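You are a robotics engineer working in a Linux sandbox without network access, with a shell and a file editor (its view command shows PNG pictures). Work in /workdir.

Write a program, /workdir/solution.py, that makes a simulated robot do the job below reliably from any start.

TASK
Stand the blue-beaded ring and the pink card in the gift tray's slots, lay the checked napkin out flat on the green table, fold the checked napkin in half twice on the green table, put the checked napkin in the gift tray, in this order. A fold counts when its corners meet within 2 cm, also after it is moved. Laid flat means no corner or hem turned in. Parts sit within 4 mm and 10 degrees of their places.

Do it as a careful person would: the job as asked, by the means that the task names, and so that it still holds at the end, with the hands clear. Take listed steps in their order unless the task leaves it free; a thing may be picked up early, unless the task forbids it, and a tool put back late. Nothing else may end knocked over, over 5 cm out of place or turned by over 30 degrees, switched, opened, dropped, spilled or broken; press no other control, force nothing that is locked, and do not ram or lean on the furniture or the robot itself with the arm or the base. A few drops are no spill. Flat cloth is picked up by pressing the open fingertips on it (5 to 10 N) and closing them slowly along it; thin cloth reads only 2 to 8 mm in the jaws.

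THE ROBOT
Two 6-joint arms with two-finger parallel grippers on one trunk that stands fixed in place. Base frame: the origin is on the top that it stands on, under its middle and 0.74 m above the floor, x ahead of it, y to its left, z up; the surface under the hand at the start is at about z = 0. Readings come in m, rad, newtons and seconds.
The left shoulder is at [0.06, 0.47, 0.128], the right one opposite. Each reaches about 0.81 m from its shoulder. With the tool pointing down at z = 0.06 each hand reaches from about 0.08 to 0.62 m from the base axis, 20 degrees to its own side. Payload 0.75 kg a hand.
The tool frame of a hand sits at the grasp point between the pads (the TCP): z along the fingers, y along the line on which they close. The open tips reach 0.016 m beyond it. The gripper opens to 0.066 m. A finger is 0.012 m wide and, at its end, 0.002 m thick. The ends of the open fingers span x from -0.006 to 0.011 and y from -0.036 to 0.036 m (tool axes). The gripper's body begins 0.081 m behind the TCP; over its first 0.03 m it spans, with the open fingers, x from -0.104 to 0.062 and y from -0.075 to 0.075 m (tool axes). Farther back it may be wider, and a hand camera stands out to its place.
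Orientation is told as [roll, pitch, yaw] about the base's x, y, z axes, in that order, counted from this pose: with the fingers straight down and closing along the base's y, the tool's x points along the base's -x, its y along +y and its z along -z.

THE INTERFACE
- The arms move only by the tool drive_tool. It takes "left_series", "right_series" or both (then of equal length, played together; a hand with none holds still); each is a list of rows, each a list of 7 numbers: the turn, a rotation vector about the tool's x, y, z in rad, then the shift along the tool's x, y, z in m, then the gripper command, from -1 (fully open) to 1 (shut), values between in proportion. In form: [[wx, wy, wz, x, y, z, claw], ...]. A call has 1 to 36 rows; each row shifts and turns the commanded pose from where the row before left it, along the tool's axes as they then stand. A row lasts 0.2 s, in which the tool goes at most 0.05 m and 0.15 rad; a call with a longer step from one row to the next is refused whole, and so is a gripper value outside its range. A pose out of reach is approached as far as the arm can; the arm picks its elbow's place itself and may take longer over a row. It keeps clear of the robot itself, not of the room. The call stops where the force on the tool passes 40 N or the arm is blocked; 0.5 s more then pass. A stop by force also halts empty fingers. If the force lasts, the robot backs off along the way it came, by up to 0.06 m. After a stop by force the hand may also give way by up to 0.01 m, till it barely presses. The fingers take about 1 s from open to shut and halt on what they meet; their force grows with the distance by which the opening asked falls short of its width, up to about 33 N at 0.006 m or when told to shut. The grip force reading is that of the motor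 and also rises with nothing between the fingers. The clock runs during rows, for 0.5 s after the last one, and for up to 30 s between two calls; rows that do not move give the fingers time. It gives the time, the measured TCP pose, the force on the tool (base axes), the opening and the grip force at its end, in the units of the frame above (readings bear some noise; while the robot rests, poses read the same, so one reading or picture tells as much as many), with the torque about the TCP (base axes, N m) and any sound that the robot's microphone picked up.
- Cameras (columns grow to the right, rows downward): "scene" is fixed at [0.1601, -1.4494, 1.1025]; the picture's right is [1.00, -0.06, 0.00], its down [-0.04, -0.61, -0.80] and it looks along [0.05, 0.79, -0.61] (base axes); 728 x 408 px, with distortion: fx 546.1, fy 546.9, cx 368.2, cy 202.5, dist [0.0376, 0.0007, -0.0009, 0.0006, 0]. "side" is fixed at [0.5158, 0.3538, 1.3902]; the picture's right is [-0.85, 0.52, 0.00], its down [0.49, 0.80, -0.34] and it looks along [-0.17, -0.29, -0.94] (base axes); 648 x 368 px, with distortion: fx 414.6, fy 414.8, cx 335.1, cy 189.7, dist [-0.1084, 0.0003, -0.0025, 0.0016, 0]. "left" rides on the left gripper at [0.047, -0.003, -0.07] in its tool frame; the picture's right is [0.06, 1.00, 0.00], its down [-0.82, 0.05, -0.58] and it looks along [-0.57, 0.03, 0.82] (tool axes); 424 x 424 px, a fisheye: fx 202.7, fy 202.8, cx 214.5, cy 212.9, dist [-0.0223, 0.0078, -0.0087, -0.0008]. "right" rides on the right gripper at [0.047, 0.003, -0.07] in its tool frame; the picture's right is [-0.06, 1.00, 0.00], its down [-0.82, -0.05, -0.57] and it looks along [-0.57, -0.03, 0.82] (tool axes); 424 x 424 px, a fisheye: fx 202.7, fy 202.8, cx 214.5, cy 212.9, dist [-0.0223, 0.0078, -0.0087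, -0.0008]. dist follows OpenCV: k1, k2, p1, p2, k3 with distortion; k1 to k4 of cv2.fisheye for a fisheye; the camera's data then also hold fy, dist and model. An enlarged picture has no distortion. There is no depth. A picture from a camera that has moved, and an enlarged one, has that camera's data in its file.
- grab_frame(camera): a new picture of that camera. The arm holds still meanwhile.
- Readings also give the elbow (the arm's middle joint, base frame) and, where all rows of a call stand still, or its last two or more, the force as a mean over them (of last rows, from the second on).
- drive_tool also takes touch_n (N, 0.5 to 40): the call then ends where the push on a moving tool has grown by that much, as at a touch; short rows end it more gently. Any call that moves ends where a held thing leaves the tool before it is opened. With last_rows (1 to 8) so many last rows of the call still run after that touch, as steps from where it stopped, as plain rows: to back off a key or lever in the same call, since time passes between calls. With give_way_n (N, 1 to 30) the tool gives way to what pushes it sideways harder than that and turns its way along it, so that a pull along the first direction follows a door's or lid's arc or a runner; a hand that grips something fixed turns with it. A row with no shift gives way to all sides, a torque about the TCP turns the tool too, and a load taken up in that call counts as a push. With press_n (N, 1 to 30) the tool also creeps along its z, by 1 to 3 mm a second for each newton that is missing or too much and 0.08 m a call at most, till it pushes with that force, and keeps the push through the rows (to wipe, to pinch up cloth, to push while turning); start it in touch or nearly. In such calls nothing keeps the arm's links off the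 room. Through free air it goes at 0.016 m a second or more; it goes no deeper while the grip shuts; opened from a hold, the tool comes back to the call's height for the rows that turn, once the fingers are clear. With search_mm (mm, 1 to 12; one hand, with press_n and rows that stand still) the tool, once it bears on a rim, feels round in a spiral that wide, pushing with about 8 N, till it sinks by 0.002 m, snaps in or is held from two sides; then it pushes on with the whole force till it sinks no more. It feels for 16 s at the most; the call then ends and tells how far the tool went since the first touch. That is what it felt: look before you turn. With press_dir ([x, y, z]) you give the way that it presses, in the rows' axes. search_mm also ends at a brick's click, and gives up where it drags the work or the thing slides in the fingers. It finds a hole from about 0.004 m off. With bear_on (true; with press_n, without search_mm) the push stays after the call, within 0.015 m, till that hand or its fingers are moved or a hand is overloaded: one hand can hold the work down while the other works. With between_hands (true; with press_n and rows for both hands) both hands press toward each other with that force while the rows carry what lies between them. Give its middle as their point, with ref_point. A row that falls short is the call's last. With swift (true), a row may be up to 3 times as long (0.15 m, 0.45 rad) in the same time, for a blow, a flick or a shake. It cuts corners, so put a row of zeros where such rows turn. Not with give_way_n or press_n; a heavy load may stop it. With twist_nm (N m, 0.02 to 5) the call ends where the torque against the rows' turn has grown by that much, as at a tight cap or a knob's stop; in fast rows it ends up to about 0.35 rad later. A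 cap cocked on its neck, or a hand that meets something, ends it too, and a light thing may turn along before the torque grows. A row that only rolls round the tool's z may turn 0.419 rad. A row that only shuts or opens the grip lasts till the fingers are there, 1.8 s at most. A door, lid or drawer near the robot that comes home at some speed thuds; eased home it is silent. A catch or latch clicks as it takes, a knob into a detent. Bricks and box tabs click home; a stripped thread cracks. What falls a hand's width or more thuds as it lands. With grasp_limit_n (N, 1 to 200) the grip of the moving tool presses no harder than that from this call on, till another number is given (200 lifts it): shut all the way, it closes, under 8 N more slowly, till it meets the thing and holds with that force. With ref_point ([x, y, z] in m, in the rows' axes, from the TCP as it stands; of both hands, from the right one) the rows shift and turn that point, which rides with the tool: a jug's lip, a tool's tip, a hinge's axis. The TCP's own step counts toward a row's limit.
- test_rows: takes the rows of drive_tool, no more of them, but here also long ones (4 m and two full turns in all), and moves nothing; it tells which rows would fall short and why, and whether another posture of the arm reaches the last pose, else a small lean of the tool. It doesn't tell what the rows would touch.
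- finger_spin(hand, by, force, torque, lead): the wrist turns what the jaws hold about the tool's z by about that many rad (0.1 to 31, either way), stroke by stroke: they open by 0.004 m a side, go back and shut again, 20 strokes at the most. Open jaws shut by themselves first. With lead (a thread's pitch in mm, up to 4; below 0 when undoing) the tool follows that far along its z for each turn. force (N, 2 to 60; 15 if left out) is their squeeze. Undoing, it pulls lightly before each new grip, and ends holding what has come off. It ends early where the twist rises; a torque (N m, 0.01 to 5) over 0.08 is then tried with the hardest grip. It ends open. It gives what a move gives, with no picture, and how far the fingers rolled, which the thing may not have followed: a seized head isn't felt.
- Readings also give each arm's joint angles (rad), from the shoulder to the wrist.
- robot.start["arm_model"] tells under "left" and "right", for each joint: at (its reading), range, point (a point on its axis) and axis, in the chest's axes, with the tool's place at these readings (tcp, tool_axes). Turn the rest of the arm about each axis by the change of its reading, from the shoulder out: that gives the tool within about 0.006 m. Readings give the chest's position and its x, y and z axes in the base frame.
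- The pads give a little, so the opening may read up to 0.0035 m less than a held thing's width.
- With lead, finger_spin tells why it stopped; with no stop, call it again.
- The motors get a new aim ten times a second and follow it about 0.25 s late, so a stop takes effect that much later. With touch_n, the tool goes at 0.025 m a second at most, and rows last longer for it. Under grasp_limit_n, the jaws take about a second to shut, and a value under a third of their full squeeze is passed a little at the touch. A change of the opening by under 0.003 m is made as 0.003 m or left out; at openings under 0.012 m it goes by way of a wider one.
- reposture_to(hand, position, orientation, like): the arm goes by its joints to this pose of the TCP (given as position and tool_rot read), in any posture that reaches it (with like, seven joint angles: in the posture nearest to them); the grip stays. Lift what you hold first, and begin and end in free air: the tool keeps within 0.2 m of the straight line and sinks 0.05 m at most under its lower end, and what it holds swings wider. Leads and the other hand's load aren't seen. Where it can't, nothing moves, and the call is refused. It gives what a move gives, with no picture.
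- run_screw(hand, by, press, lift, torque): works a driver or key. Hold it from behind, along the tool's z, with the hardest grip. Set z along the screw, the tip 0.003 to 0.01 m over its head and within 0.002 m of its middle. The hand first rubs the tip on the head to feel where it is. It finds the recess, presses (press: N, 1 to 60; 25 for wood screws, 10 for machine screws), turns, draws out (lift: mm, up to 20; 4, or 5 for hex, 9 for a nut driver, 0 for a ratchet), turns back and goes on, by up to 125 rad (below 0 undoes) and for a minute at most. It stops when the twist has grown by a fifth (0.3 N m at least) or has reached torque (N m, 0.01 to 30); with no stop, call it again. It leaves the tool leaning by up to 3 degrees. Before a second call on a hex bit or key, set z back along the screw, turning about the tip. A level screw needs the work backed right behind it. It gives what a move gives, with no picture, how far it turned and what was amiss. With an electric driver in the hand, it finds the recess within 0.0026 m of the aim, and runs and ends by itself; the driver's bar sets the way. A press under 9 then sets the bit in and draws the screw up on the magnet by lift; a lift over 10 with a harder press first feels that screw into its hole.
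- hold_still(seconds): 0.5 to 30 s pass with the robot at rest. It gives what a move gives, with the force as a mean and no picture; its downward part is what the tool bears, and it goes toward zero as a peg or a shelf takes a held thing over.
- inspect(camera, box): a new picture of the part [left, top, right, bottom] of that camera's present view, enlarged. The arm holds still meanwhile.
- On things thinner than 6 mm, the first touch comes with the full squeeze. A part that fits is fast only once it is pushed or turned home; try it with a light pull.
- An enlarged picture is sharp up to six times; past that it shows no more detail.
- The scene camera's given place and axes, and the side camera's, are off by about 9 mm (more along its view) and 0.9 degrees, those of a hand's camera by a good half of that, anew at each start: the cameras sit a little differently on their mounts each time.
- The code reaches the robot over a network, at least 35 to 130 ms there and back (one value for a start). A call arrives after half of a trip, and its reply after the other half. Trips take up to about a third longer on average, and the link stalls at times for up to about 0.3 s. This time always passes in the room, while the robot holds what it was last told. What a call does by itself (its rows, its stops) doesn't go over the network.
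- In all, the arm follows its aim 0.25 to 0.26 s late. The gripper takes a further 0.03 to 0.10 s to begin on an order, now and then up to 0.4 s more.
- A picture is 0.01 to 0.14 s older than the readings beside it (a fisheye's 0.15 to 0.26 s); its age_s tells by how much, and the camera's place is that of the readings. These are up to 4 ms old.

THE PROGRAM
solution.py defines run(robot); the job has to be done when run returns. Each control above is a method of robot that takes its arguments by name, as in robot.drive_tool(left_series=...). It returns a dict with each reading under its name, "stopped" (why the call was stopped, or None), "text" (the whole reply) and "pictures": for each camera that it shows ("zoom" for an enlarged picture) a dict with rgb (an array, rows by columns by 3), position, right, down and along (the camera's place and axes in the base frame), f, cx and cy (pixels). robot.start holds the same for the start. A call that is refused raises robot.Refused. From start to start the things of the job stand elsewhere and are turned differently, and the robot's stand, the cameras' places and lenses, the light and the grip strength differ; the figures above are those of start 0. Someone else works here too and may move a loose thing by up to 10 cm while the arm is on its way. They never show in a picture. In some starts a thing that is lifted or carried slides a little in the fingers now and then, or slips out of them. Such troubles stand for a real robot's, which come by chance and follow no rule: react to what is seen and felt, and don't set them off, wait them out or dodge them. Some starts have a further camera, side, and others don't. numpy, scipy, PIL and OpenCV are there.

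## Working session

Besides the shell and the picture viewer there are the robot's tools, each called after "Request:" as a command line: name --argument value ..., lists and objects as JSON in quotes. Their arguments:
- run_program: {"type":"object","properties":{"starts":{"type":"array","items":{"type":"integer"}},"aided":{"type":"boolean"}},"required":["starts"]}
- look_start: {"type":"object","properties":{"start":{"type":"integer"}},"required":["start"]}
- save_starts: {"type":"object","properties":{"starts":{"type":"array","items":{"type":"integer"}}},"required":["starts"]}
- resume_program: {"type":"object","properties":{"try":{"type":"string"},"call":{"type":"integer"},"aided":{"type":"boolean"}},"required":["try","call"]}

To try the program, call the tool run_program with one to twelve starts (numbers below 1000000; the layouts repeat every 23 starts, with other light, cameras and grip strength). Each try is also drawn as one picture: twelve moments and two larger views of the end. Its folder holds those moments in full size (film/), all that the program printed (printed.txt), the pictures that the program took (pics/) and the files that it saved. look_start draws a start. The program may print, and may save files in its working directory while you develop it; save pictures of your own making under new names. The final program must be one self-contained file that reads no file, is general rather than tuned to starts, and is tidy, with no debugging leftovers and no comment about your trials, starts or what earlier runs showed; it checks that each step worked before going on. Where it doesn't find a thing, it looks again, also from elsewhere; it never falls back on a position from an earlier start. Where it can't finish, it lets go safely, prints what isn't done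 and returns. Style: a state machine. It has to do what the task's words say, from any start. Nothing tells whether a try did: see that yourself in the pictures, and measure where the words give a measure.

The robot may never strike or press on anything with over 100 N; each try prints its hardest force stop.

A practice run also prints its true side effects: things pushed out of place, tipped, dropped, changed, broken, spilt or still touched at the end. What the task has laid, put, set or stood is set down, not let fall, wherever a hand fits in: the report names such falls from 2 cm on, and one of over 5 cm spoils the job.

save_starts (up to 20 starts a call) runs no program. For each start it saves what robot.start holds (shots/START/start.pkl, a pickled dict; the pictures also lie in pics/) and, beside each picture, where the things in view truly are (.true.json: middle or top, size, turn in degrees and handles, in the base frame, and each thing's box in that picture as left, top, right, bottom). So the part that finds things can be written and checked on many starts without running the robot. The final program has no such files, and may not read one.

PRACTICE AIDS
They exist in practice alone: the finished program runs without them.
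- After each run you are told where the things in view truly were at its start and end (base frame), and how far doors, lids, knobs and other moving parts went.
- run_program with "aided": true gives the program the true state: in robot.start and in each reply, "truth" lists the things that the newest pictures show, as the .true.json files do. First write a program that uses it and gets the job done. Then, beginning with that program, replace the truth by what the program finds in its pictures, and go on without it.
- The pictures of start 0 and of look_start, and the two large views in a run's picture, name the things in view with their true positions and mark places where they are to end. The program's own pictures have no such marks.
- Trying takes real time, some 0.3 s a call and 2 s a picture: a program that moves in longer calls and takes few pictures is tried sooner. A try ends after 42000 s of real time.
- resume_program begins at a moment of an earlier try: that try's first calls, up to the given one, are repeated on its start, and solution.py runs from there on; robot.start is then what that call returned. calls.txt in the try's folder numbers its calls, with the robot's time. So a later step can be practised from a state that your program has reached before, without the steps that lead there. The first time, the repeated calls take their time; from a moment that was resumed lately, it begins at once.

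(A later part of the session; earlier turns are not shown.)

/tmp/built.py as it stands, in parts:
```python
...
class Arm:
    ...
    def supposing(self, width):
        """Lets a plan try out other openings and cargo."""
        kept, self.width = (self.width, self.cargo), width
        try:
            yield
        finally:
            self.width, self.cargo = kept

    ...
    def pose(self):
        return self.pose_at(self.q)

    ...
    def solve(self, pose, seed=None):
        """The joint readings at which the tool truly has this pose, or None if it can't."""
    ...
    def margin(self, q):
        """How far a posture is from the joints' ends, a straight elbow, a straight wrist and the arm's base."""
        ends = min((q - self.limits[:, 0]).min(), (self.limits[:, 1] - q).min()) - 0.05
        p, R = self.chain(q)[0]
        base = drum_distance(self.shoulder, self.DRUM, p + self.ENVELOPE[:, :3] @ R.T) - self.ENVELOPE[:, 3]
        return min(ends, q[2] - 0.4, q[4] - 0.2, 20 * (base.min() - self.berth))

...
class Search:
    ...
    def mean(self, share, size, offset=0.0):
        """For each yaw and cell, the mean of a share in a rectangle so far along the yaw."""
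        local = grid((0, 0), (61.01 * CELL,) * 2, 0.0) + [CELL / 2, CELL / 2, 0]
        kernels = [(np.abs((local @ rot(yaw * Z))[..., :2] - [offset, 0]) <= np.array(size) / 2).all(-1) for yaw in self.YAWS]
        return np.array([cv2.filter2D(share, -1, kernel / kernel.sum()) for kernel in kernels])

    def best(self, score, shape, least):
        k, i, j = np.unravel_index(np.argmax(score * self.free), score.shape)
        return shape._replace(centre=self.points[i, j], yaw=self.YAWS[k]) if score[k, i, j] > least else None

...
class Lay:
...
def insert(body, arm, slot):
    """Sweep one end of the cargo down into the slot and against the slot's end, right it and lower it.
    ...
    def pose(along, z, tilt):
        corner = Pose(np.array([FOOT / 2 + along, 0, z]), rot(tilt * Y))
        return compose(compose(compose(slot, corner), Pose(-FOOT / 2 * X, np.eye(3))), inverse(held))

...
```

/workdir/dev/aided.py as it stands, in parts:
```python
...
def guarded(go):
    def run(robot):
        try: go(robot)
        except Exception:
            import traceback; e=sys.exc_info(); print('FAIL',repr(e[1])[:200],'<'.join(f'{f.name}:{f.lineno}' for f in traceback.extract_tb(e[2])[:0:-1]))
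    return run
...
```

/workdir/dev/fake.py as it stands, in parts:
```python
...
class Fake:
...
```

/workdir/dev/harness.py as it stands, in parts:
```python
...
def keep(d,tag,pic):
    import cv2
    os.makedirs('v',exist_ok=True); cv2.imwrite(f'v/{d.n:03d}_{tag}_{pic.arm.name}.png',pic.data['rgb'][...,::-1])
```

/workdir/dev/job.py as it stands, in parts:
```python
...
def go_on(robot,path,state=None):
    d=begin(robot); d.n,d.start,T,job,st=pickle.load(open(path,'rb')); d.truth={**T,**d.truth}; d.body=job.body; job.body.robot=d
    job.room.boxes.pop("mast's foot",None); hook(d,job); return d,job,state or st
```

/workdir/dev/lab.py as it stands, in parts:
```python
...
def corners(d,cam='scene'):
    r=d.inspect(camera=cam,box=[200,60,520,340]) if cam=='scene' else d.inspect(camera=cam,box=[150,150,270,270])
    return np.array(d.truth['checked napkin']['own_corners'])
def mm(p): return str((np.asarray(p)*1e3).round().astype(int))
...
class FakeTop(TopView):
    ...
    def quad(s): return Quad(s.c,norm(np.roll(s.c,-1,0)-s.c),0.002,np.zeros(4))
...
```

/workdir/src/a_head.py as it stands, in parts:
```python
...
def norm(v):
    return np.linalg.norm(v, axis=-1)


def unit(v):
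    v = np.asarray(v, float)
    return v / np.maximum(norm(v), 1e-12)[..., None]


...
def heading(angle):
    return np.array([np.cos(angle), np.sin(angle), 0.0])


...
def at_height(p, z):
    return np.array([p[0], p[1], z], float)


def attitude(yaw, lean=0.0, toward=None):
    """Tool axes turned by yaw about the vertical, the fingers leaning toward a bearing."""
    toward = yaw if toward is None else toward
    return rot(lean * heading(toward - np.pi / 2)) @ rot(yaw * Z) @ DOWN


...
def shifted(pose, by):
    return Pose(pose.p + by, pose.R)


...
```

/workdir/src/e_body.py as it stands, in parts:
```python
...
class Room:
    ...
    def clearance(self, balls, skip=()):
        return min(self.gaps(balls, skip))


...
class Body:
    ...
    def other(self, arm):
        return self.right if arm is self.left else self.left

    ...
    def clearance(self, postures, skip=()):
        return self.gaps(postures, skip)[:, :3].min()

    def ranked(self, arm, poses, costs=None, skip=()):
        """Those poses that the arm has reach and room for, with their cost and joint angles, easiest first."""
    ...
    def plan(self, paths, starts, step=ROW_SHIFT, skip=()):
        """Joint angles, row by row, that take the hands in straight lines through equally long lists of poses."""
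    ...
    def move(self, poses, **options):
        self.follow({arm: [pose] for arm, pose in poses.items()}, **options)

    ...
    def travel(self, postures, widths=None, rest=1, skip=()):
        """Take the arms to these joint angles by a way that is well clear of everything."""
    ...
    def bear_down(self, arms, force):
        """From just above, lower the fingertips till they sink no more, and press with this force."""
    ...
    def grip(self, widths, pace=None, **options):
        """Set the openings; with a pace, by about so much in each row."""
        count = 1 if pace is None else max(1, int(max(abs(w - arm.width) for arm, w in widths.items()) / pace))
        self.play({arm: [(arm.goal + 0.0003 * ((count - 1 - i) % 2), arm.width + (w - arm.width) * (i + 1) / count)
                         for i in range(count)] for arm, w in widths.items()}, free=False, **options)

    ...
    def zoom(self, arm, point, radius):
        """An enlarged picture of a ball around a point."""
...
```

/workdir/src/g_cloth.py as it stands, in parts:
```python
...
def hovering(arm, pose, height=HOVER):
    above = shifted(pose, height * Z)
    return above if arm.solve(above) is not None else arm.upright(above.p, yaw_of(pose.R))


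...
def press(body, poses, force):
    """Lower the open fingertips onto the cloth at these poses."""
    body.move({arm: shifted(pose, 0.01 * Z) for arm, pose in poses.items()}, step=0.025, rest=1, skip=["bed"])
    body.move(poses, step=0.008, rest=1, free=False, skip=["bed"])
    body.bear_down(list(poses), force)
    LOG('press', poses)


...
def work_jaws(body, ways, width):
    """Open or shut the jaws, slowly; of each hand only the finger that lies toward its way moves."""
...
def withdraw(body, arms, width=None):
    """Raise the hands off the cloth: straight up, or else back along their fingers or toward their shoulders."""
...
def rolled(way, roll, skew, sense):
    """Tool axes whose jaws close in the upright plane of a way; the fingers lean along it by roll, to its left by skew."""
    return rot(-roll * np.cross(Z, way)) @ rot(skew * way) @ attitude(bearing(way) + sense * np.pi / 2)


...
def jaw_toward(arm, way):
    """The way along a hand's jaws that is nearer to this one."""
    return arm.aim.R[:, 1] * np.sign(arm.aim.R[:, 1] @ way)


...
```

View /workdir/pics/m.png

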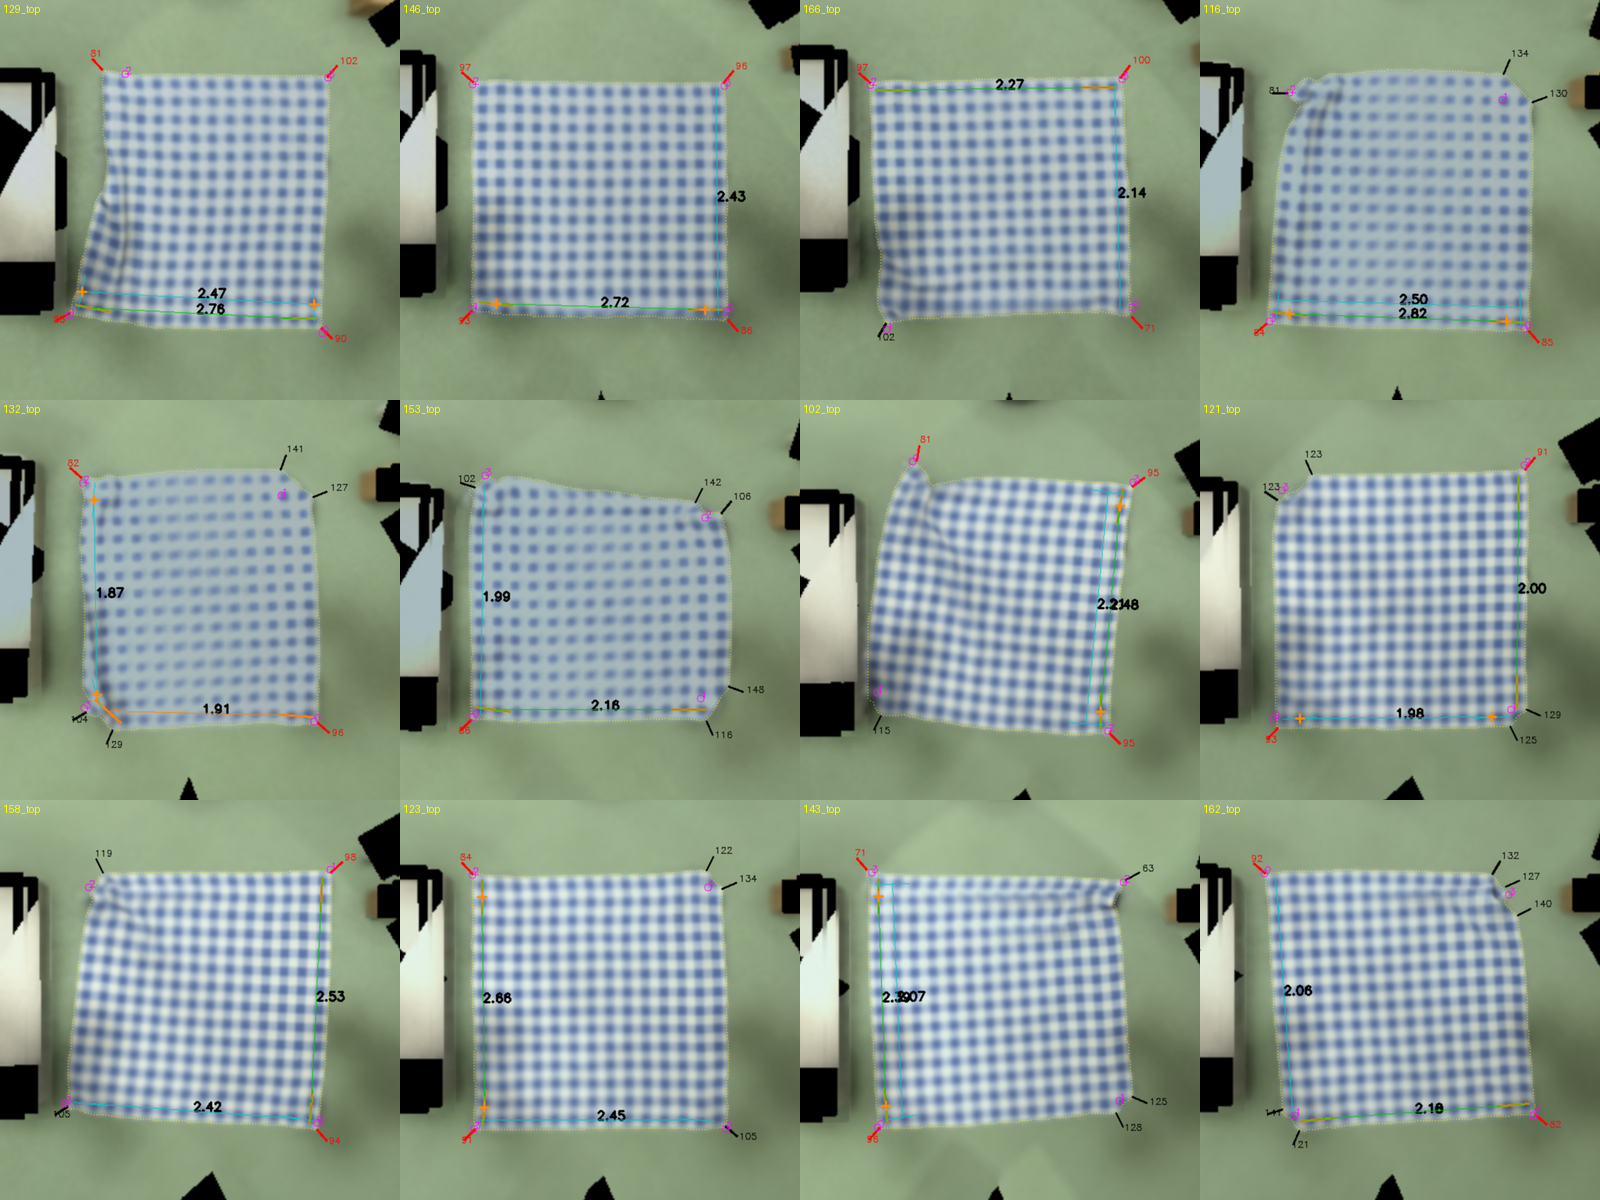

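```bash
cd /workdir; cat dev/harness.py; cat src/e_body.py; cat src/a_head.py
```

```text
import sys,os,time,pickle,glob
sys.path.insert(0,'/workdir/src')
import numpy as np
np.set_printoptions(precision=4,suppress=True,linewidth=200)
class Dev:
    """logs calls; keeps the newest truth"""
    def __init__(s,robot,base=0):
        s._r=robot; s.start=robot.start; s.Refused=robot.Refused; s.n=base; s.truth={}; s.body=None; s.moves=[]; s.t=robot.start.get('t',0); s.t0=time.time()
        s._truth(robot.start)
    def _truth(s,r):
        for t in r.get('truth') or []: s.truth[t['name']+('_top' if 'top' in t else '')]=t
    def __getattr__(s,name):
        f=getattr(s._r,name)
        def call(**k):
            r=f(**k); s.n+=1; s._truth(r); s.t=r.get('t',s.t)
            if 'text' in r and name not in('grab_frame','inspect'):
                std=('t','position','tool_rot','force','moment','grip_width','gripper_force','joint angles','elbow','chest position','chest axes','mean force','stops so far','hardest press of base, trunk or arm so far')
                ex=[l for l in r['text'].split('\n') if l and l.split(':')[0].replace('left_','').replace('right_','') not in std and 'joints allow' not in l]
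                if ex: print('   !!',s.n,ex)
            return r
        return call
    def save(s,name,obj):
        b=s.body; b.robot=None
        pickle.dump((s.n,s.start,s.truth,b,obj),open(name+'.pkl','wb')); b.robot=s
        print('CHECKPOINT',name,'call',s.n,'t',s.t,'real',round(time.time()-s.t0))
def begin(robot):
    sys.stdout=open('out.txt','w',buffering=1)
    return Dev(robot)
def resume(robot,path):
    d=begin(robot); d.n,d.start,T,d.body,obj=pickle.load(open(path,'rb')); d.truth={**T,**d.truth}; d.body.robot=d
    return d,d.body,obj
def film(d,tag,cams=('side','scene'),at=None,half=0.25):
    import cv2
    from cam import Cam
    for c in cams:
        if c not in d.start['pictures']: continue
        C=Cam(d.start['pictures'][c]); at=np.array([0.35,0.05,0.1] if at is None else at); u=C.proj(at); h=C.f[0]*half/np.linalg.norm(at-C.p); H,W=C.rgb.shape[:2]
        box=[int(max(0,u[0]-h*1.2)),int(max(0,u[1]-h)),int(min(W,u[0]+h*1.2)),int(min(H,u[1]+h))]
        im=d.inspect(camera=c,box=box)['pictures']['zoom']['rgb']
        os.makedirs('v',exist_ok=True); cv2.imwrite(f'v/{d.n:03d}_{tag}_{c}.png',im[...,::-1])
def keep(d,tag,pic):
    import cv2
    os.makedirs('v',exist_ok=True); cv2.imwrite(f'v/{d.n:03d}_{tag}_{pic.arm.name}.png',pic.data['rgb'][...,::-1])
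from d_calib import *

# ---------------------------------------------------------------------------- motion

ROW_SHIFT, ROW_TURN, ROWS = 0.038, 0.125, 36    # longest row that is planned, and rows in a call
CEILING = 0.075                                 # hands that travel keep above this
ARM_BASE = np.array([0.1, 0.08])                # radius and height of the room that an arm's base takes
MAST_FOOT = np.array([0.052, 0.1])              # and the foot of the robot's mast
NEAR_MISS = re.compile(r"\(row (\d+):[^)]*short by 0\.0(0[0-3]\d*)? m and 0\.0([0-6]\d*)? rad")     # a row that is passed over

Box = namedtuple("Box", "centre yaw size top")
Choice = namedtuple("Choice", "cost pose q")


def box_distance(box, points):
    local = (points - at_height(box.centre, 0)) @ rot(box.yaw * Z)
    return outside(np.abs(local) - [box.size[0] / 2, box.size[1] / 2, box.top])


class Room:
    """What the arms have to keep clear of. Walls may rise from the table's far and left edges."""

    def __init__(self, shoulders):
        self.shoulders = shoulders
        self.table = np.array([0.0, 0.72, 0.57, 0.07, 0.6])
        self.frames, self.homes = {}, {}    # of the loose things: where they are, and where they were first grasped
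        self.boxes = {"mast": Box(-0.02 * X, 0.0, (0.09, 0.045), 1.0)}

    def distance(self, points, skip=()):
        """How far points are from the walls and the things on the table."""
        gaps = [self.table[1 + k] - 0.005 - points @ heading(self.table[0] + k * np.pi / 2) for k in (0, 1)]
        gaps += [drum_distance(shoulder, ARM_BASE, points) for shoulder in self.shoulders]
        gaps += [drum_distance(0.0, MAST_FOOT, points)]
        return np.min(gaps + [box_distance(box, points) for name, box in self.boxes.items() if name not in skip], axis=0)

    def on_table(self, points):
        """How far points are inside the table's edges."""
        return np.min([self.table[1 + k] - points @ heading(self.table[0] + k * np.pi / 2) for k in range(4)], axis=0)

    def gaps(self, balls, skip=()):
        """Least gap of an arm's balls to the room, and to the table, which its fingers may touch."""
        centres, radii = balls
        above = outside(np.stack([-self.on_table(centres), centres[:, 2]], -1))
        return (self.distance(centres, skip) - radii).min(), (above - radii)[:Arm.SOLID].min()

    def clearance(self, balls, skip=()):
        return min(self.gaps(balls, skip))


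def gap_between(balls, others):
    return (norm(balls[0][:, None] - others[0]) - balls[1][:, None] - others[1]).min()


class Body:
    """Moves both arms by poses that the hands truly are to have, and takes pictures."""

    def __init__(self, robot):
        self.robot = robot
        self.left, self.right = self.arms = [Arm(robot.start, name) for name in ("left", "right")]
        self.room = Room([arm.shoulder for arm in self.arms])
        self.greens = {}

    def other(self, arm):
        return self.right if arm is self.left else self.left

    def note(self, reply):
        for arm in self.arms:
            arm.read(reply)
        return reply

    def synchronise(self, arm):
        """Make the arm's commanded pose known, by sending it to where it is."""
        p, R = arm.reading
        turn = Rotation.from_matrix(R @ DOWN).as_euler("xyz")
        arm.take_reading_as_command()
        self.note(self.robot.reposture_to(hand=arm.name, position=(p - R @ TIP).tolist(),
                                          orientation=turn.tolist(), like=np.insert(arm.q, 2, 0.0).tolist()))

    def gaps(self, postures, skip=()):
        """Gap between the arms at these joint angles, and of each to the room, the table and the ceiling."""
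        balls = {arm: arm.balls(postures.get(arm, arm.goal)) for arm in self.arms}
        return np.array([[1.0 if "arms" in skip else gap_between(*balls.values()) - 0.01, *self.room.gaps(balls[arm], skip),
                          (balls[arm][0][:, 2] - balls[arm][1]).min() - CEILING] for arm in postures])

    def clearance(self, postures, skip=()):
        return self.gaps(postures, skip)[:, :3].min()

    def ranked(self, arm, poses, costs=None, skip=()):
        """Those poses that the arm has reach and room for, with their cost and joint angles, easiest first."""
        choices = []
        for pose, cost in zip(poses, np.zeros(len(poses)) if costs is None else costs):
            q = arm.solve(pose)
            room = -1 if q is None else self.room.clearance(arm.balls(q), skip=skip)
            if room > 0.003:
                cost += (np.exp(-room / 0.015) + np.exp(-arm.margin(q) / 0.15) + 0.5 * (1 + pose.R[2, 2])
                         + 0.05 * norm(q - arm.goal) + 0.03 * q[5] ** 2)
                choices.append(Choice(cost, pose, q))
        return sorted(choices, key=lambda choice: choice.cost)

    def play(self, tracks, free=True, **options):
        """Run tracks, each a list of joint angles and openings; a short one waits at its end."""
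        series, marks, length = {arm: [] for arm in tracks}, [], max(len(track) for track in tracks.values())
        for i in range(length):
            steps = {arm: (arm.command, *arm.order(*track[min(i, len(track) - 1)])) for arm, track in tracks.items()}
            parts = max(rows_between(old, new, 0.047, 0.145) for old, new, _ in steps.values())
            marks += [i] * parts
            for arm, (old, new, claw) in steps.items():
                poses = [blend(old, new, k / parts) for k in range(parts + 1)]
                series[arm] += [drive_row(a, b, claw) for a, b in zip(poses, poses[1:])]
        for first in range(0, len(marks), ROWS):
            reply = self.note(self.robot.drive_tool(
                **{arm.name + "_series": rows[first:first + ROWS] for arm, rows in series.items()}, **options))
            if reply["stopped"] or "approached as far as" in reply["text"]:
                for arm in tracks:
                    arm.berth += 0.005 * ("the robot's body" in reply["text"])
                    self.synchronise(arm)
                near_miss = not reply["stopped"] and NEAR_MISS.search(reply["text"])
                if near_miss:
                    done = marks[first + int(near_miss[1]) - 1] + 1
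                    rest = {arm: track[done:] or track[-1:] for arm, track in tracks.items()}
                    return self.play(rest, free, **options) if done < length else None
                for arm in tracks:
                    arm.push = np.zeros(3)
                why = reply["stopped"] or "a row fell short"
                raise Lost(why) if "left the tool" in why else Stopped(why)
        for arm in tracks if free else ():
            arm.learn()

    def plan(self, paths, starts, step=ROW_SHIFT, skip=()):
        """Joint angles, row by row, that take the hands in straight lines through equally long lists of poses."""
        corners = {arm: [arm.pose_at(starts[arm])] + list(path) for arm, path in paths.items()}
        least = min(0.0, self.clearance(starts, skip=skip) - 0.002)
        rows = [starts]
        for k in range(min(map(len, paths.values()))):
            count = max(rows_between(*corner[k:k + 2], step, ROW_TURN) for corner in corners.values())
            for t in np.arange(1, count + 1) / count:
                poses = {arm: blend(*corner[k:k + 2], t) for arm, corner in corners.items()}
                rows.append({arm: arm.solve(pose, rows[-1][arm]) for arm, pose in poses.items()})
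                if any(q is None for q in rows[-1].values()) or self.clearance(rows[-1], skip=skip) < least:
                    raise NoWay(f"no way through {[pose.p.round(2).tolist() for pose in poses.values()]}")
        return {arm: [row[arm] for row in rows[1:]] for arm in paths}

    def run(self, plans, widths=None, rest=0, **options):
        self.play({arm: [(q, (widths or {}).get(arm, arm.width)) for q in plan + plan[-1:] * rest]
                   for arm, plan in plans.items()}, **options)

    def follow(self, paths, step=ROW_SHIFT, skip=(), **options):
        self.run(self.plan(paths, {arm: arm.goal for arm in paths}, step, skip), **options)

    def move(self, poses, **options):
        self.follow({arm: [pose] for arm, pose in poses.items()}, **options)

    def swing(self, stops):
        """Joint angles, row by row, that pass through these postures with each joint at an even pace."""
        rows = []
        for a, b in zip(stops, stops[1:]):
            ways = [[arm.pose_at(q) for q in np.linspace(a[arm], b[arm], 7)] for arm in a]
            pace = max(max(norm(v.p - u.p) / ROW_SHIFT, norm(rotvec(v.R @ u.R.T)) / ROW_TURN)
                       for way in ways for u, v in zip(way, way[1:]))
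            count = max(1, int(np.ceil(6 * pace)))
            rows += [{arm: a[arm] + (b[arm] - a[arm]) * (i + 1) / count for arm in a} for i in range(count)]
        return rows

    def detours(self, starts, ends):
        """Lists of postures to pass through, the simplest first."""
        def raised(postures, by, apart):
            found = {arm: arm.solve(arm.upright(pose.p + by * Z + apart * arm.side * Y, yaw_of(pose.R)), q)
                     for arm, q in postures.items() for pose in [arm.pose_at(q)]}
            return {arm: postures[arm] if q is None else q for arm, q in found.items()}

        yield []
        lifts = [(raised(starts, *way), raised(ends, *way)) for way in ((0.06, 0), (0.06, 0.1), (0.15, 0))]
        for first, last in lifts:
            yield from ([first], [last], [first, last])
            for arm in starts if len(starts) > 1 else ():
                yield [first, {**first, arm: last[arm]}, last]
        aside = {arm: np.r_[arm.parked[:5], (starts[arm][5] + ends[arm][5]) / 2] for arm in starts}
        for (first, _), (_, last) in itertools.product(lifts[1:], repeat=2):
            for arm in starts:
                yield [first, {**first, arm: aside[arm]}, {**last, arm: aside[arm]}, last]
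            yield [first, aside, last]
        rng = np.random.default_rng(0)
        for _ in range(60):
            via = {arm: (first[arm] + last[arm]) / 2 + rng.normal(0, 0.35, 6) * [1, 1, 1, 0.5, 1, 1] for arm in starts}
            if all(arm.margin(q) > 0 for arm, q in via.items()):
                yield from ([via], [first, via, last])

    def travel(self, postures, widths=None, rest=1, skip=()):
        """Take the arms to these joint angles by a way that is well clear of everything."""
        starts = {arm: arm.goal for arm in postures}
        at_start, at_end = (self.gaps(stop, skip) - 0.003 for stop in (starts, postures))
        for vias in self.detours(starts, postures):
            rows = self.swing([starts, *vias, postures])
            if all((self.gaps(row, skip) > np.minimum(at_start + 0.003 * i, at_end + 0.003 * (len(rows) - 1 - i))
                    .clip(None, [0.012, 0.015, 0.02, 0.02])).all() for i, row in enumerate(rows)):
                return self.run({arm: [row[arm] for row in rows] for arm in postures}, widths, rest)
        raise NoWay("no free way for the arms")

    def alone(self, arm, q):
        """Postures for this arm at q, with the other one out of the way."""
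        return {arm: q, self.other(arm): self.other(arm).parked}

    def settle(self, poses, tolerance=0.001, tries=3, skip=()):
        """Move in free air, and correct till the fingertips are within a tolerance."""
        for _ in range(tries):
            poses = {arm: pose for arm, pose in poses.items() if norm(arm.pose.p - pose.p) > tolerance}
            if poses:
                self.move(poses, rest=1, skip=skip)

    def bear_down(self, arms, force):
        """From just above, lower the fingertips till they sink no more, and press with this force."""
        for arm in arms:
            arm.push = -force * Z
        for _ in range(10):
            heights = {arm: arm.pose.p[2] for arm in arms}
            self.play({arm: [(arm.goal, arm.width)] * 2 for arm in arms}, free=False)
            arms = [arm for arm in arms if heights[arm] - arm.pose.p[2] > 0.0008]
            if not arms:
                return
            for arm in arms:
                sunk = shifted(arm.chain(arm.goal)[0], (arm.pose.p[2] - heights[arm]) * Z)
                arm.goal = arm.invert(sunk, arm.goal)[0]
        raise Trouble("the fingertips found nothing to bear on")

    def grip(self, widths, pace=None, **options):
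        """Set the openings; with a pace, by about so much in each row."""
        count = 1 if pace is None else max(1, int(max(abs(w - arm.width) for arm, w in widths.items()) / pace))
        self.play({arm: [(arm.goal + 0.0003 * ((count - 1 - i) % 2), arm.width + (w - arm.width) * (i + 1) / count)
                         for i in range(count)] for arm, w in widths.items()}, free=False, **options)

    def look(self, arm):
        data = self.robot.grab_frame(camera=arm.name)["pictures"][arm.name]
        return Picture(arm, data, self.greens.get(arm))

    def zoom(self, arm, point, radius):
        """An enlarged picture of a ball around a point."""
        view = View(self.robot.start["pictures"][arm.name], arm.camera_at(arm.q))
        half = view.focal[0] * min(np.arctan2(radius, norm(point - view.p)), 0.64)
        box = np.clip(view.project(point) + [[-half], [half]], 0, 2 * view.centre.min())
        data = self.robot.inspect(camera=arm.name, box=[int(v) for v in box.ravel()])["pictures"]["zoom"]
        return Picture(arm, data, self.greens.get(arm))


# Tips' x, y (toward the arm's own side) and z, the tool's yaw (inward) and lean, and the lean's bearing.
SURVEY = {"left": [(0.38, 0.33, 0.24, 0.3, 0.0, 0.3), (0.33, 0.34, 0.18, -0.9, 0.0, 0.0),
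                   (0.36, 0.25, 0.16, 0.9, -0.3, 0.9), (0.30, 0.22, 0.20, 2.3, -0.1, 0.9),
                   (0.24, 0.12, 0.17, 2.6, 0.2, 2.0), (0.33, 0.00, 0.20, 1.5, 0.35, 1.2),
                   (0.42, -0.08, 0.15, 1.3, 0.75, 1.0), (0.27, -0.12, 0.16, 1.0, 0.7, 1.2)],
          "right": [(0.36, 0.16, 0.22, 0.9, 0.3, 0.9), (0.27, 0.14, 0.17, 2.4, 0.0, 0.9),
                    (0.26, 0.36, 0.24, 0.0, -0.2, 0.5), (0.38, 0.30, 0.14, -0.7, 0.0, 0.0),
                    (0.31, 0.32, 0.17, 0.9, -0.35, 0.6), (0.45, 0.36, 0.19, 0.1, -0.1, 0.3),
                    (0.33, 0.42, 0.20, -1.4, 0.2, -0.8), (0.42, 0.42, 0.13, 2.0, 0.3, 1.5)]}


def survey(body, higher):
    """Pictures of the table from a round of postures, raised by so much."""
    pictures = []
    for stop in zip(*(SURVEY[arm.name] for arm in body.arms)):
        postures = {}
        for arm, (x, y, z, yaw, lean, toward) in zip(body.arms, stop):
            postures[arm] = arm.solve(Pose(np.array([x, arm.side * y, z + higher]),
                                           attitude(-arm.side * yaw, lean, -arm.side * toward)))
        body.travel(postures, widths=dict.fromkeys(body.arms, OPEN))
        pictures += [body.look(arm) for arm in body.arms]
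    return pictures
"""Pack the gift tray: ring and card into their slots, napkin spread, folded twice and laid in.

Lengths are in metres and angles in radians, all in the base frame unless a name says otherwise.
A hand's pose has the tool's axes and lies between the fingertips.
"""
import itertools
import re
from collections import Counter, namedtuple
from contextlib import ExitStack, contextmanager

import cv2
import numpy as np
from scipy import ndimage
from scipy.optimize import least_squares
from scipy.spatial.transform import Rotation

X, Y, Z = np.eye(3)
OPEN = 0.066                                # widest opening of the jaws
TIP = np.array([0.0035, 0.0, 0.016])        # middle of the fingertips, in the tool frame
DOWN = np.diag([-1.0, 1.0, -1.0])           # tool axes with the fingers straight down


HOOK = [lambda *a, **k: None]  # dev
LOG = lambda *a, **k: HOOK[0](*a, **k)  # dev


class Trouble(Exception):
    """A step did not work out."""


class Unseen(Trouble):
    """A thing is not in the pictures."""


class NoWay(Trouble):
    """A move was not made, for lack of reach or room."""


class Stopped(Trouble):
    """The robot ended a move early."""


class Lost(Stopped):
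    """What a hand held has left it."""


# ---------------------------------------------------------------------------- geometry

Pose = namedtuple("Pose", "p R")


def norm(v):
    return np.linalg.norm(v, axis=-1)


def unit(v):
    v = np.asarray(v, float)
    return v / np.maximum(norm(v), 1e-12)[..., None]


def rot(w):
    return cv2.Rodrigues(np.asarray(w, float))[0]


def rotvec(R):
    return Rotation.from_matrix(R).as_rotvec()


def nearest_rotation(M):
    u, _, v = np.linalg.svd(M)
    return u @ v


def wrap(angle, period=2 * np.pi):
    return (angle + period / 2) % period - period / 2


def heading(angle):
    return np.array([np.cos(angle), np.sin(angle), 0.0])


def bearing(v):
    return np.arctan2(v[1], v[0])


def at_height(p, z):
    return np.array([p[0], p[1], z], float)


def attitude(yaw, lean=0.0, toward=None):
    """Tool axes turned by yaw about the vertical, the fingers leaning toward a bearing."""
    toward = yaw if toward is None else toward
    return rot(lean * heading(toward - np.pi / 2)) @ rot(yaw * Z) @ DOWN


def yaw_of(R):
    """The yaw that attitude() takes to give these axes."""
    M = R @ DOWN
    return np.arctan2(M[1, 0] - M[0, 1], M[0, 0] + M[1, 1])


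def compose(a, b):
    """Pose b, told in a's axes, in the frame that a is told in."""
    return Pose(a.p + a.R @ b.p, a.R @ b.R)


def inverse(a):
    return Pose(-a.R.T @ a.p, a.R.T)


def shifted(pose, by):
    return Pose(pose.p + by, pose.R)


def backed(pose, by):
    """A hand's pose, drawn back along its fingers."""
    return shifted(pose, -by * pose.R[:, 2])


def blend(a, b, t):
    return Pose(a.p + (b.p - a.p) * t, rot(rotvec(b.R @ a.R.T) * t) @ a.R)


def outside(beyond):
    """Distance from a solid, given how far a point lies beyond its faces."""
    return norm(np.maximum(beyond, 0)) + np.minimum(beyond.max(-1), 0)


def drum_distance(centre, size, points):
    """Distance from an upright drum of some radius and height."""
    return outside(np.stack([norm((points - centre)[..., :2]), points[..., 2]], -1) - size)


def rectangle(centre, yaw, size, z):
    """Corners, counter-clockwise, of a level rectangle whose first side runs along yaw."""
    signs = np.array([[-1, -1], [1, -1], [1, 1], [-1, 1]]) * np.asarray(size) / 2
    return at_height(centre, z) + signs @ [heading(yaw), heading(yaw + np.pi / 2)]
```

```bash
cd /workdir; cat src/b_arm.py; cat dev/fake.py; cat /tmp/t_lane.py; ls runs/095_start83/*.pkl; tail -3 runs/095_start83/calls.txt | cut -c1-200; grep -n "^13[0-4]" runs/095_start83/calls.txt | cut -c1-120
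```

```text
from a_head import *

# ---------------------------------------------------------------------------- arms


class Arm:
    """One arm: its kinematics, the errors of its readings, and what it was last told."""

    JOINTS = [0, 1, 3, 4, 5, 6]
    # Spread of the errors: joint zeros, place and tilt of the base, place and turn of the camera.
    SPREAD = np.array([0.03] * 6 + [0.003] * 3 + [0.003] * 2 + [0.006] * 3 + [0.007] * 3)
    STIFFNESS = np.array([200.0, 400.0, 190.0, 50.0, 50.0, 20.0])       # of the joints, N m per rad
    # Balls that enclose the gripper's body and camera: x, y, z from the fingertips, and radius.
    HAND = np.array([[0.045, 0.0, -0.09, 0.025], [-0.09, 0.0, -0.112, 0.022], [-0.045, 0.0, -0.125, 0.035],
                     [0.0, 0.055, -0.12, 0.03], [0.0, -0.055, -0.12, 0.03], [0.0, 0.0, -0.14, 0.045]])
    FINGER = np.array([[-0.005, 0.016, -0.068, 0.026], [-0.003, 0.011, -0.04, 0.018], [-0.001, 0.005, -0.015, 0.011]])
    SOLID = 16                                                          # so many balls come before the fingers'
    NO_BALLS = np.zeros((0, 4))
    # The robot keeps these balls of the hand out of a drum of this radius and height round the arm's base.
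    ENVELOPE = np.array([[x, side * y, z, radius] for side in (1, -1) for x, y, z, radius in (
        (-0.006, 0.034, -0.054, 0.023), (-0.067, 0.028, -0.117, 0.022), (0.029, 0.038, -0.102, 0.024))])
    DRUM = np.array([0.117, 0.083])

    def __init__(self, start, name):
        self.name = name
        self.side = 1 if name == "left" else -1
        model = start["arm_model"][name]
        chest, axes = np.array(start["chest position"]), np.array(start["chest axes"])
        self.zero = np.array(model["at"])[self.JOINTS]
        self.limits = np.array(model["range"])[self.JOINTS]
        self.points = np.array(model["point"])[self.JOINTS] @ axes + chest
        self.axes = unit(np.array(model["axis"])[self.JOINTS] @ axes)
        R = nearest_rotation((np.array(model["tool_axes"]) @ axes).T)
        self.tool = Pose(np.array(model["tcp"]) @ axes + chest + R @ TIP, R)
        self.shoulder = self.points[1]
        self.errors = np.zeros(len(self.SPREAD))
        self.read(start)
        self.mount = compose(inverse(self.reading), camera_pose(start["pictures"][name]))
        self.bias, self.push = np.zeros(6), np.zeros(3)
        self.berth = 0.008                  # that the hand gives the drum
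        self.cargo = None                   # the rigid thing in the hand
        self.width = OPEN if self.gap > OPEN - 0.003 else self.gap
        self.take_reading_as_command()

    @contextmanager
    def supposing(self, width):
        """Lets a plan try out other openings and cargo."""
        kept, self.width = (self.width, self.cargo), width
        try:
            yield
        finally:
            self.width, self.cargo = kept

    def read(self, reply):
        R = Rotation.from_euler("xyz", reply[self.name + "_tool_rot"]).as_matrix() @ DOWN
        self.reading = Pose(reply[self.name + "_position"] + R @ TIP, R)
        self.q = self.joints_of(self.reading, np.array(reply[self.name + "_joint angles"])[self.JOINTS])
        self.gap = reply[self.name + "_grip_width"]
        self.force = np.array(reply.get(self.name + "_mean force", reply[self.name + "_force"]))

    def take_reading_as_command(self):
        self.command, self.goal, self.way = self.reading, self.q, np.zeros(6)

    def chain(self, q):
        """Tool pose, and a point and the direction of each joint's axis, at these joint angles."""
        R, t = np.eye(3), np.zeros(3)
        points, axes = np.empty((6, 3)), np.empty((6, 3))
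        for j in range(6):
            points[j], axes[j] = R @ self.points[j] + t, R @ self.axes[j]
            R = R @ rot(self.axes[j] * (q[j] - self.zero[j]))
            t = points[j] - R @ self.points[j]
        return Pose(R @ self.tool.p + t, R @ self.tool.R), points, axes

    def invert(self, pose, seed):
        """Joint angles next to the seed that come nearest to a pose, and by how much they miss it."""
        q = np.array(seed, float)
        for _ in range(25):
            (p, R), points, axes = self.chain(q)
            miss = np.r_[pose.p - p, 0.2 * rotvec(pose.R @ R.T)]
            if norm(miss) < 1e-6:
                break
            J = np.r_[np.cross(axes, p - points).T, 0.2 * axes.T]
            step = np.linalg.solve(J.T @ J + 1e-6 * np.eye(6), J.T @ miss)
            q += step * min(1.0, 0.5 / np.abs(step).max())
        return q, norm(miss)

    def joints_of(self, reading, seed):
        q, miss = self.invert(reading, seed)
        return q if miss < 1e-4 and np.abs(q - seed).max() < 0.005 else np.array(seed)

    def pose_at(self, q, errors=None):
        """Where the tool truly is when the joints read q."""
        e = self.errors if errors is None else errors
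        p, R = self.chain(q + e[:6])[0]
        tilt = rot([e[9], e[10], 0.0])
        return Pose(self.shoulder + tilt @ (p - self.shoulder) + e[6:9], tilt @ R)

    def mount_with(self, errors):
        return Pose(self.mount.p + errors[11:14], rot(errors[14:17]) @ self.mount.R)

    def camera_at(self, q, errors=None):
        e = self.errors if errors is None else errors
        return compose(self.pose_at(q, e), self.mount_with(e))

    @property
    def parked(self):
        """Joint angles at which the arm is out of the other one's way."""
        return self.solve(self.upright(np.array([0.34, 0.44 * self.side, 0.24]), -0.5 * self.side))

    @property
    def load(self):
        """Balls round the cargo."""
        return self.cargo.balls if self.cargo else self.NO_BALLS

    @property
    def pose(self):
        return self.pose_at(self.q)

    @property
    def aim(self):
        return self.pose_at(self.goal)

    def balls(self, q):
        """Centres and radii of balls that enclose the arm, its fingers and its load."""
        (p, R), points, axes = self.chain(q + self.errors[:6])
        shoulder, elbow, wrist = points[[1, 2, 4]]
        knee = elbow + 0.06 * np.sign(self.axes[1] @ np.cross(self.tool.p - self.shoulder, Z)) * unit(
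            np.cross(axes[1], elbow - shoulder))
        finger = self.FINGER + [0, self.width / 2, 0, 0]
        hand = np.r_[self.HAND, finger, finger * [1, -1, 1, 1], self.load]
        centres = np.r_[np.linspace(shoulder, knee, 5)[1:], np.linspace(elbow, wrist, 6), p + hand[:, :3] @ R.T]
        return centres, np.r_[[0.045] * 10, hand[:, 3]]

    def posture_for(self, pose):
        """A first guess of the joint angles: elbow up, forearm unrolled, wrist bent down."""
        out = pose.p - 0.216 * pose.R[:, 2] - self.shoulder
        sense = self.axes[0, 2]
        q = np.array([sense * bearing(out), 0.0, 1.5, 0.0, 1.5, 0.0])
        R = self.chain(q)[0].R
        swing = np.cross(R[:, 2], pose.R[:, 2])
        R = rot(unit(swing) * np.arctan2(norm(swing), R[:, 2] @ pose.R[:, 2])) @ R
        q[5] = np.sign(self.axes[5] @ self.tool.R[:, 2]) * rotvec(R.T @ pose.R)[2]
        return q

    def solve(self, pose, seed=None):
        """The joint readings at which the tool truly has this pose, or None if it can't."""
        e = self.errors
        untilt = rot([-e[9], -e[10], 0.0])
        ideal = Pose(self.shoulder + untilt @ (pose.p - self.shoulder - e[6:9]), untilt @ pose.R)
        q, miss = self.invert(ideal, self.posture_for(ideal) if seed is None else seed + e[:6])
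        q -= e[:6]
        if seed is None:
            q[5] = wrap(q[5])
        return q if miss < 1e-4 and self.margin(q) > 0 else None

    def upright(self, tip, yaw, least=0.0):
        """The pose at a point that leans outward no more than the arm needs to reach it."""
        upper, fore, hand = norm(np.diff([self.shoulder, self.points[2], self.points[4], self.tool.p], axis=0))
        out, leans = tip - self.shoulder, np.arange(least, 1.75, 0.02)
        far, high = norm(out[:2]) - hand * np.sin(leans), out[2] + hand * np.cos(leans)
        span = np.hypot(far, high)
        dip = np.arccos(np.clip((span ** 2 + fore ** 2 - upper ** 2) / (2 * span * fore), -1, 1))
        bend = np.pi / 2 - leans + np.arctan2(high, far) - dip
        strain = np.maximum(span - upper - fore + 0.036, 0) * 30 + np.maximum(bend - self.limits[4, 1] + 0.2, 0)
        return Pose(np.asarray(tip, float), attitude(yaw, leans[np.argmin(strain + 0.3 * leans)], bearing(out)))

    def margin(self, q):
        """How far a posture is from the joints' ends, a straight elbow, a straight wrist and the arm's base."""
        ends = min((q - self.limits[:, 0]).min(), (self.limits[:, 1] - q).min()) - 0.05
        p, R = self.chain(q)[0]
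        base = drum_distance(self.shoulder, self.DRUM, p + self.ENVELOPE[:, :3] @ R.T) - self.ENVELOPE[:, 3]
        return min(ends, q[2] - 0.4, q[4] - 0.2, 20 * (base.min() - self.berth))

    def lead(self, q):
        """By how much the joints' command has to lead them against sag and friction, and to push."""
        (p, _), points, axes = self.chain(q)
        reach = norm((points[4] - self.shoulder)[:2])
        sag = np.array([0.0, -0.05 * reach, -0.0045, 0.0, -0.0015, 0.0])
        friction = np.array([0.0033, 0.009 + 0.018 * reach, 0.006, 0.0025, 0.003, 0.005])
        return self.bias + sag + self.way * friction + np.cross(axes, p - points) @ self.push / self.STIFFNESS

    def learn(self):
        """At rest in free air: take up a part of what the joints that moved fell short of their goal."""
        short = 0.6 * np.clip(self.goal - self.q, -0.02, 0.02) * (np.abs(self.way) == 1)
        self.bias, self.goal = self.bias + short, self.goal - short

    def order(self, q, width):
        """The pose to command next, so that the joints go to q, and the gripper's value for this width."""
        self.way = np.clip(self.way + (q - self.goal) / 0.001, -1, 1)
        self.goal, self.width = q, width
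        self.command = self.chain(q + self.lead(q))[0]
        return self.command, np.clip(1 - 2 * width / OPEN, -1, 1)


def drive_row(old, new, claw):
    shift, turn = compose(inverse(old), new)
    return [float(v) for v in np.r_[rotvec(turn), shift + TIP - turn @ TIP, claw]]


def rows_between(a, b, step, turn):
    """How many rows it takes from one pose to another."""
    return int(max(1, np.ceil(norm(b.p - a.p) / step), np.ceil(norm(rotvec(b.R @ a.R.T)) / turn)))


def camera_pose(data):
    axes = np.array([data["right"], data["down"], data["along"]], float)
    return Pose(np.array(data["position"], float), nearest_rotation(axes.T))
"""a kinematic stand-in for the robot: checks that plans run"""
import sys,pickle,json,glob
sys.path[:0]=['/workdir/src','/workdir/dev']
from e_body import *
class Fake:
    class Refused(Exception): pass
    def __init__(s,k):
        s.start=pickle.load(open(f'/workdir/shots/{k}/start.pkl','rb')); s.t=0
        T={}
        for f in glob.glob(f'/workdir/shots/{k}/**/*.true.json',recursive=True):
            j=json.load(open(f)); j=j if isinstance(j,list) else j.get('things',j)
            for t in j: T[t['name']+('_top' if 'top' in t else '')]=t
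        s.start['truth']=list(T.values())
        s.arms={n:Arm(s.start,n) for n in('left','right')}; s.q={n:a.q for n,a in s.arms.items()}; s.cmd={n:a.reading for n,a in s.arms.items()}; s.w={n:OPEN for n in s.arms}
        s.body=None
    def reply(s,**k):
        r=dict(stopped=None,text='',t=s.t,pictures={},**k)
        for n,a in s.arms.items():
            q=s.q[n]
            if s.body: q=getattr(s.body,n).goal
            p,R=a.chain(q)[0]
            r[n+'_position']=list(p-R@TIP); r[n+'_tool_rot']=list(Rotation.from_matrix(R@DOWN).as_euler('xyz')); r[n+'_joint angles']=list(np.insert(q,2,0)); r[n+'_grip_width']=max(s.w[n],0.003); r[n+'_force']=[0,0,0]
        return r
    def drive_tool(s,**k):
        for n,a in s.arms.items():
            for r in k.get(n+'_series',[]):
                r=np.array(r); assert norm(r[:3])<=0.15 and norm(r[3:6])<=0.05 and abs(r[6])<=1,r
                s.w[n]=(1-r[6])/2*OPEN
        s.t+=0.6+0.2*max(len(v) for n,v in k.items() if n.endswith('series'))
        return s.reply()
    def reposture_to(s,**k): return s.reply()
    def hold_still(s,seconds): s.t+=seconds; return s.reply()
    def grab_frame(s,camera):
        r=s.reply(); r['pictures'][camera]=s.start['pictures'][camera]; return r
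    def inspect(s,camera,box):
        r=s.reply(); r['pictures']['zoom']=s.start['pictures'][camera]; return r
import sys; sys.path[:0]=['/workdir/dev','/workdir/src']
from lab import *
from fake import Fake
import g_cloth
for run,s in (('090_start72/c421.pkl',72),('090_start73/c289.pkl',73)):
    n,st,T,job,state=pickle.load(open('/workdir/runs/'+run,'rb')); b=job.body
    r=Fake(s%23); r.body=b; b.robot=r; b.room.boxes.pop("mast's foot"); i_job.half_at_edge=lambda top,m,w: rectangle(m,bearing(w),(0.34,0.17),0.0)
    print(state,b.room.table.round(3),job.tray.round(3),[(c.round(3),a) for c,a in lane(b.room)])
    print({k:v for k,v in T['green table_top'].items()})
    fake_tops(job); job.folds=1; job.facing=X; job.napkin=np.array([0.305,0,0]); job.visits=Counter()
    def ov(body,c):
        t=r.t; p=overview0(body,c); print('  overview',[(x.arm.name,x.arm.pose.p.round(2)) for x in p],round(r.t-t)); return p
    overview0=g_cloth.overview; i_job.overview=ov
    i_job.TopView=lambda p,room,l: FakeTop(job.napkin,bearing(job.facing),(0.17,0.34))
    log=HOOK[0]; HOOK[0]=lambda tag,*a:(print('t',round(r.t),'cpu',round(time.process_time(),1),end=' ') if tag=='state' else None,log(tag,*a))
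    i_job.STATES['block_back']=State(0,None); Job.finish=lambda s:None; job.run('inspect_napkin')
runs/095_start83/c036.pkl
runs/095_start83/c048.pkl
runs/095_start83/c064.pkl
runs/095_start83/c079.pkl
runs/095_start83/c095.pkl
runs/095_start83/c116.pkl
runs/095_start83/c132.pkl
151 338.6 s drive_tool
152 338.7 s grab_frame
153 338.8 s grab_frame
130:130 291.8 s drive_tool
131:131 291.9 s grab_frame
132:132 292.0 s grab_frame
133:133 299.7 s drive_tool
134:134 301.2 s drive_tool
```

```bash
cd /workdir; cat > dev/ear.py <<'EOF'
"""dev: local untucking experiments"""
from lab import *
def ears_of(top):
    q=top.quad(); out=[]
    for c,cut in zip(q.corners,q.cuts):
        f=top.outline[np.argmin(norm(top.outline-c))]; n=unit(at_height(c-q.corners.mean(0),0))
        out.append((cut,at_height(f,0),n))
    return out
def true_corner(d,p):
    C=corners(d,'right'); return int(np.argmin(norm((C-p)[:,:2])))
def rel(d,k,F,n,arm):
    C=np.array(d.truth['checked napkin']['own_corners']); t=np.cross(Z,n); c=C[k]-F; p=arm.pose.p-F
    return 'tip s%4.0f z%3.0f gap %.1f | corner s%4.0f t%4.0f z%3.0f top %.0f open %.2f'%(p@n*1e3,p[2]*1e3,arm.gap*1e3,c@n*1e3,c@t*1e3,c[2]*1e3,d.truth['checked napkin']['top_z']*1e3,d.truth['checked napkin']['lies_open'])
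def plan_way(b,F,n,way,arms=None):
    opts=[]
    for arm in arms or b.arms:
        for sense in(1,-1):
            for skew in np.arange(-0.75,0.76,0.25):
                P=[Pose(F+s*n+z*Z,rolled(n,r,skew,sense)) for s,z,r in way]
                with arm.supposing(0.04): c=b.ranked(arm,P[:1],skip=['bed'])
                if not c: continue
                try:
                    with arm.supposing(0.005): pl=b.plan({arm:P[1:]},{arm:c[0].q},skip=['arms','bed'])
                except NoWay: continue
                opts.append((c[0].cost+abs(skew)+max(np.exp(-arm.margin(q)/0.15) for q in pl[arm]),arm,P,skew))
    return min(opts,key=lambda o:o[0])[1:] if opts else (None,None,None)
def eye_on(b,arm,F,n):
    """the other hand looks at the place from the side"""
    o=b.other(arm); best=[]
    for a in np.arange(0,6.28,0.3):
        v=heading(a)
        for r,z in((0.2,0.06),(0.25,0.1)):
            for lean in(0.5,0.8,1.1):
                for c in b.ranked(o,[Pose(at_height(F-r*v,z),attitude(a,lean))]): best.append((c.cost+3*abs(v@n)+r,c.q))
    return [q for _,q in sorted(best,key=lambda x:x[0])]
def snap(d,b,arm,F,tag):
    keep(d,tag,b.zoom(b.other(arm),at_height((F+arm.pose.p)/2,0.02),0.06))
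def try_ear(d,b,F,n,k,way,bite,mover,name,after=None,arms=None,pics=True):
    arm,P,skew=plan_way(b,F,n,way,arms)
    if arm is None: print(name,'NO WAY'); return
    print('==',name,arm.name,'skew %.2f'%skew,'F',mm(F),'n',n.round(2))
    start=shifted(P[0],mover*bite/2*n); o=b.other(arm); qs=[arm.solve(p) for p in P]
    eye=next((q for q in (eye_on(b,arm,F,n) if pics else []) if all(x is None or b.clearance({arm:x,o:q})>0.01 for x in qs+[arm.solve(hovering(arm,start))])),o.parked)
    try: b.travel({arm:arm.solve(hovering(arm,start,0.06)),o:eye},widths={arm:bite,o:OPEN})
    except NoWay: b.travel({arm:arm.solve(hovering(arm,start,0.06)),o:o.parked},widths={arm:bite})
    def see(tag):
        snap(d,b,arm,F,name+'_'+tag) if pics else corners(d,'right')
        print('  ',d.n,tag.ljust(8),rel(d,k,F,n,arm))
    if pics: see('before')
    press(b,{arm:start},4); see('press')
    if mover: work_jaws(b,{arm:mover*n},0.0)
    else: b.grip({arm:0.0},pace=0.006)
    see('shut'); arm.push=np.zeros(3)
    for i,p in enumerate(P[1:]):
        b.move({arm:p},step=0.008,rest=1,free=False,skip=['bed','arms']); see('w%d'%i)
    if after: after(arm,see)
    else:
        b.bear_down([arm],4); work_jaws(b,{arm:jaw_toward(arm,n)},0.05); see('open')
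    withdraw(b,[arm]); see('end')
    C=np.array(d.truth['checked napkin']['own_corners']); return C[k]
EOF
cat > solution.py <<'EOF'
import sys; sys.path.insert(0,'/workdir/dev')
from ear import *
def go(robot):
    d,job,st=go_on(robot,'/workdir/runs/095_start83/c132.pkl'); b=job.body; HOOK[0]=lambda *a:None
    if type(robot).__name__=='Fake': robot.body=b; sys.stdout=sys.__stdout__
    E=ears_of(job.top); print([(round(c,3),mm(f)) for c,f,n in E])
    cut,F,n=max(E,key=lambda e:e[0]); k=true_corner(d,F)
    way=[(-0.006,TOUCH,0),(-0.006,0.04,0),(-0.006,0.045,0.9),(-0.012,0.028,0.9),(-0.025,0.018,0.8),(-0.04,0.012,0.6),(-0.045,TOUCH+0.001,0)]
    try_ear(d,b,F,n,k,way,0.04,-1,'A')
run=guarded(go)
EOF
cat > /tmp/t_f.py <<'EOF'
import sys,os; sys.path[:0]=['/workdir/dev','/workdir/src','/workdir']; os.makedirs('/tmp/w/runs/096_start83',exist_ok=True); os.chdir('/tmp/w/runs/096_start83')
from fake import Fake
import solution
solution.run(Fake(int(sys.argv[1])%23))
EOF
time python /tmp/t_f.py 83
```

```text
[(np.float64(0.031), '[204 140   0]'), (np.float64(0.008), '[ 201 -145    0]'), (np.float64(0.023), '[ 518 -141    0]'), (np.float64(0.004), '[527 167   0]')]
== A left skew 0.00 F [204 140   0] n [-0.76  0.65  0.  ]
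   135 before   tip s -26 z 65 gap 40.0 | corner s -15 t-136 z  1 top 81 open 0.21
   139 press    tip s -26 z  5 gap 40.0 | corner s -15 t-136 z  1 top 81 open 0.21
   141 shut     tip s  -6 z  5 gap 3.0 | corner s -15 t-136 z  1 top 81 open 0.21
   143 w0       tip s  -6 z 40 gap 3.0 | corner s -15 t-136 z  1 top 81 open 0.21
   145 w1       tip s  -6 z 45 gap 3.0 | corner s -15 t-136 z  1 top 81 open 0.21
   147 w2       tip s -12 z 28 gap 3.0 | corner s -15 t-136 z  1 top 81 open 0.21
   149 w3       tip s -25 z 18 gap 3.0 | corner s -15 t-136 z  1 top 81 open 0.21
   151 w4       tip s -40 z 12 gap 3.0 | corner s -15 t-136 z  1 top 81 open 0.21
   153 w5       tip s -45 z  6 gap 3.0 | corner s -15 t-136 z  1 top 81 open 0.21
   156 open     tip s -20 z  6 gap 50.0 | corner s -15 t-136 z  1 top 81 open 0.21
   158 end      tip s -20 z 91 gap 50.0 | corner s -15 t-136 z  1 top 81 open 0.21
real	0m2.591s
user	0m2.444s
sys	0m0.156s
```

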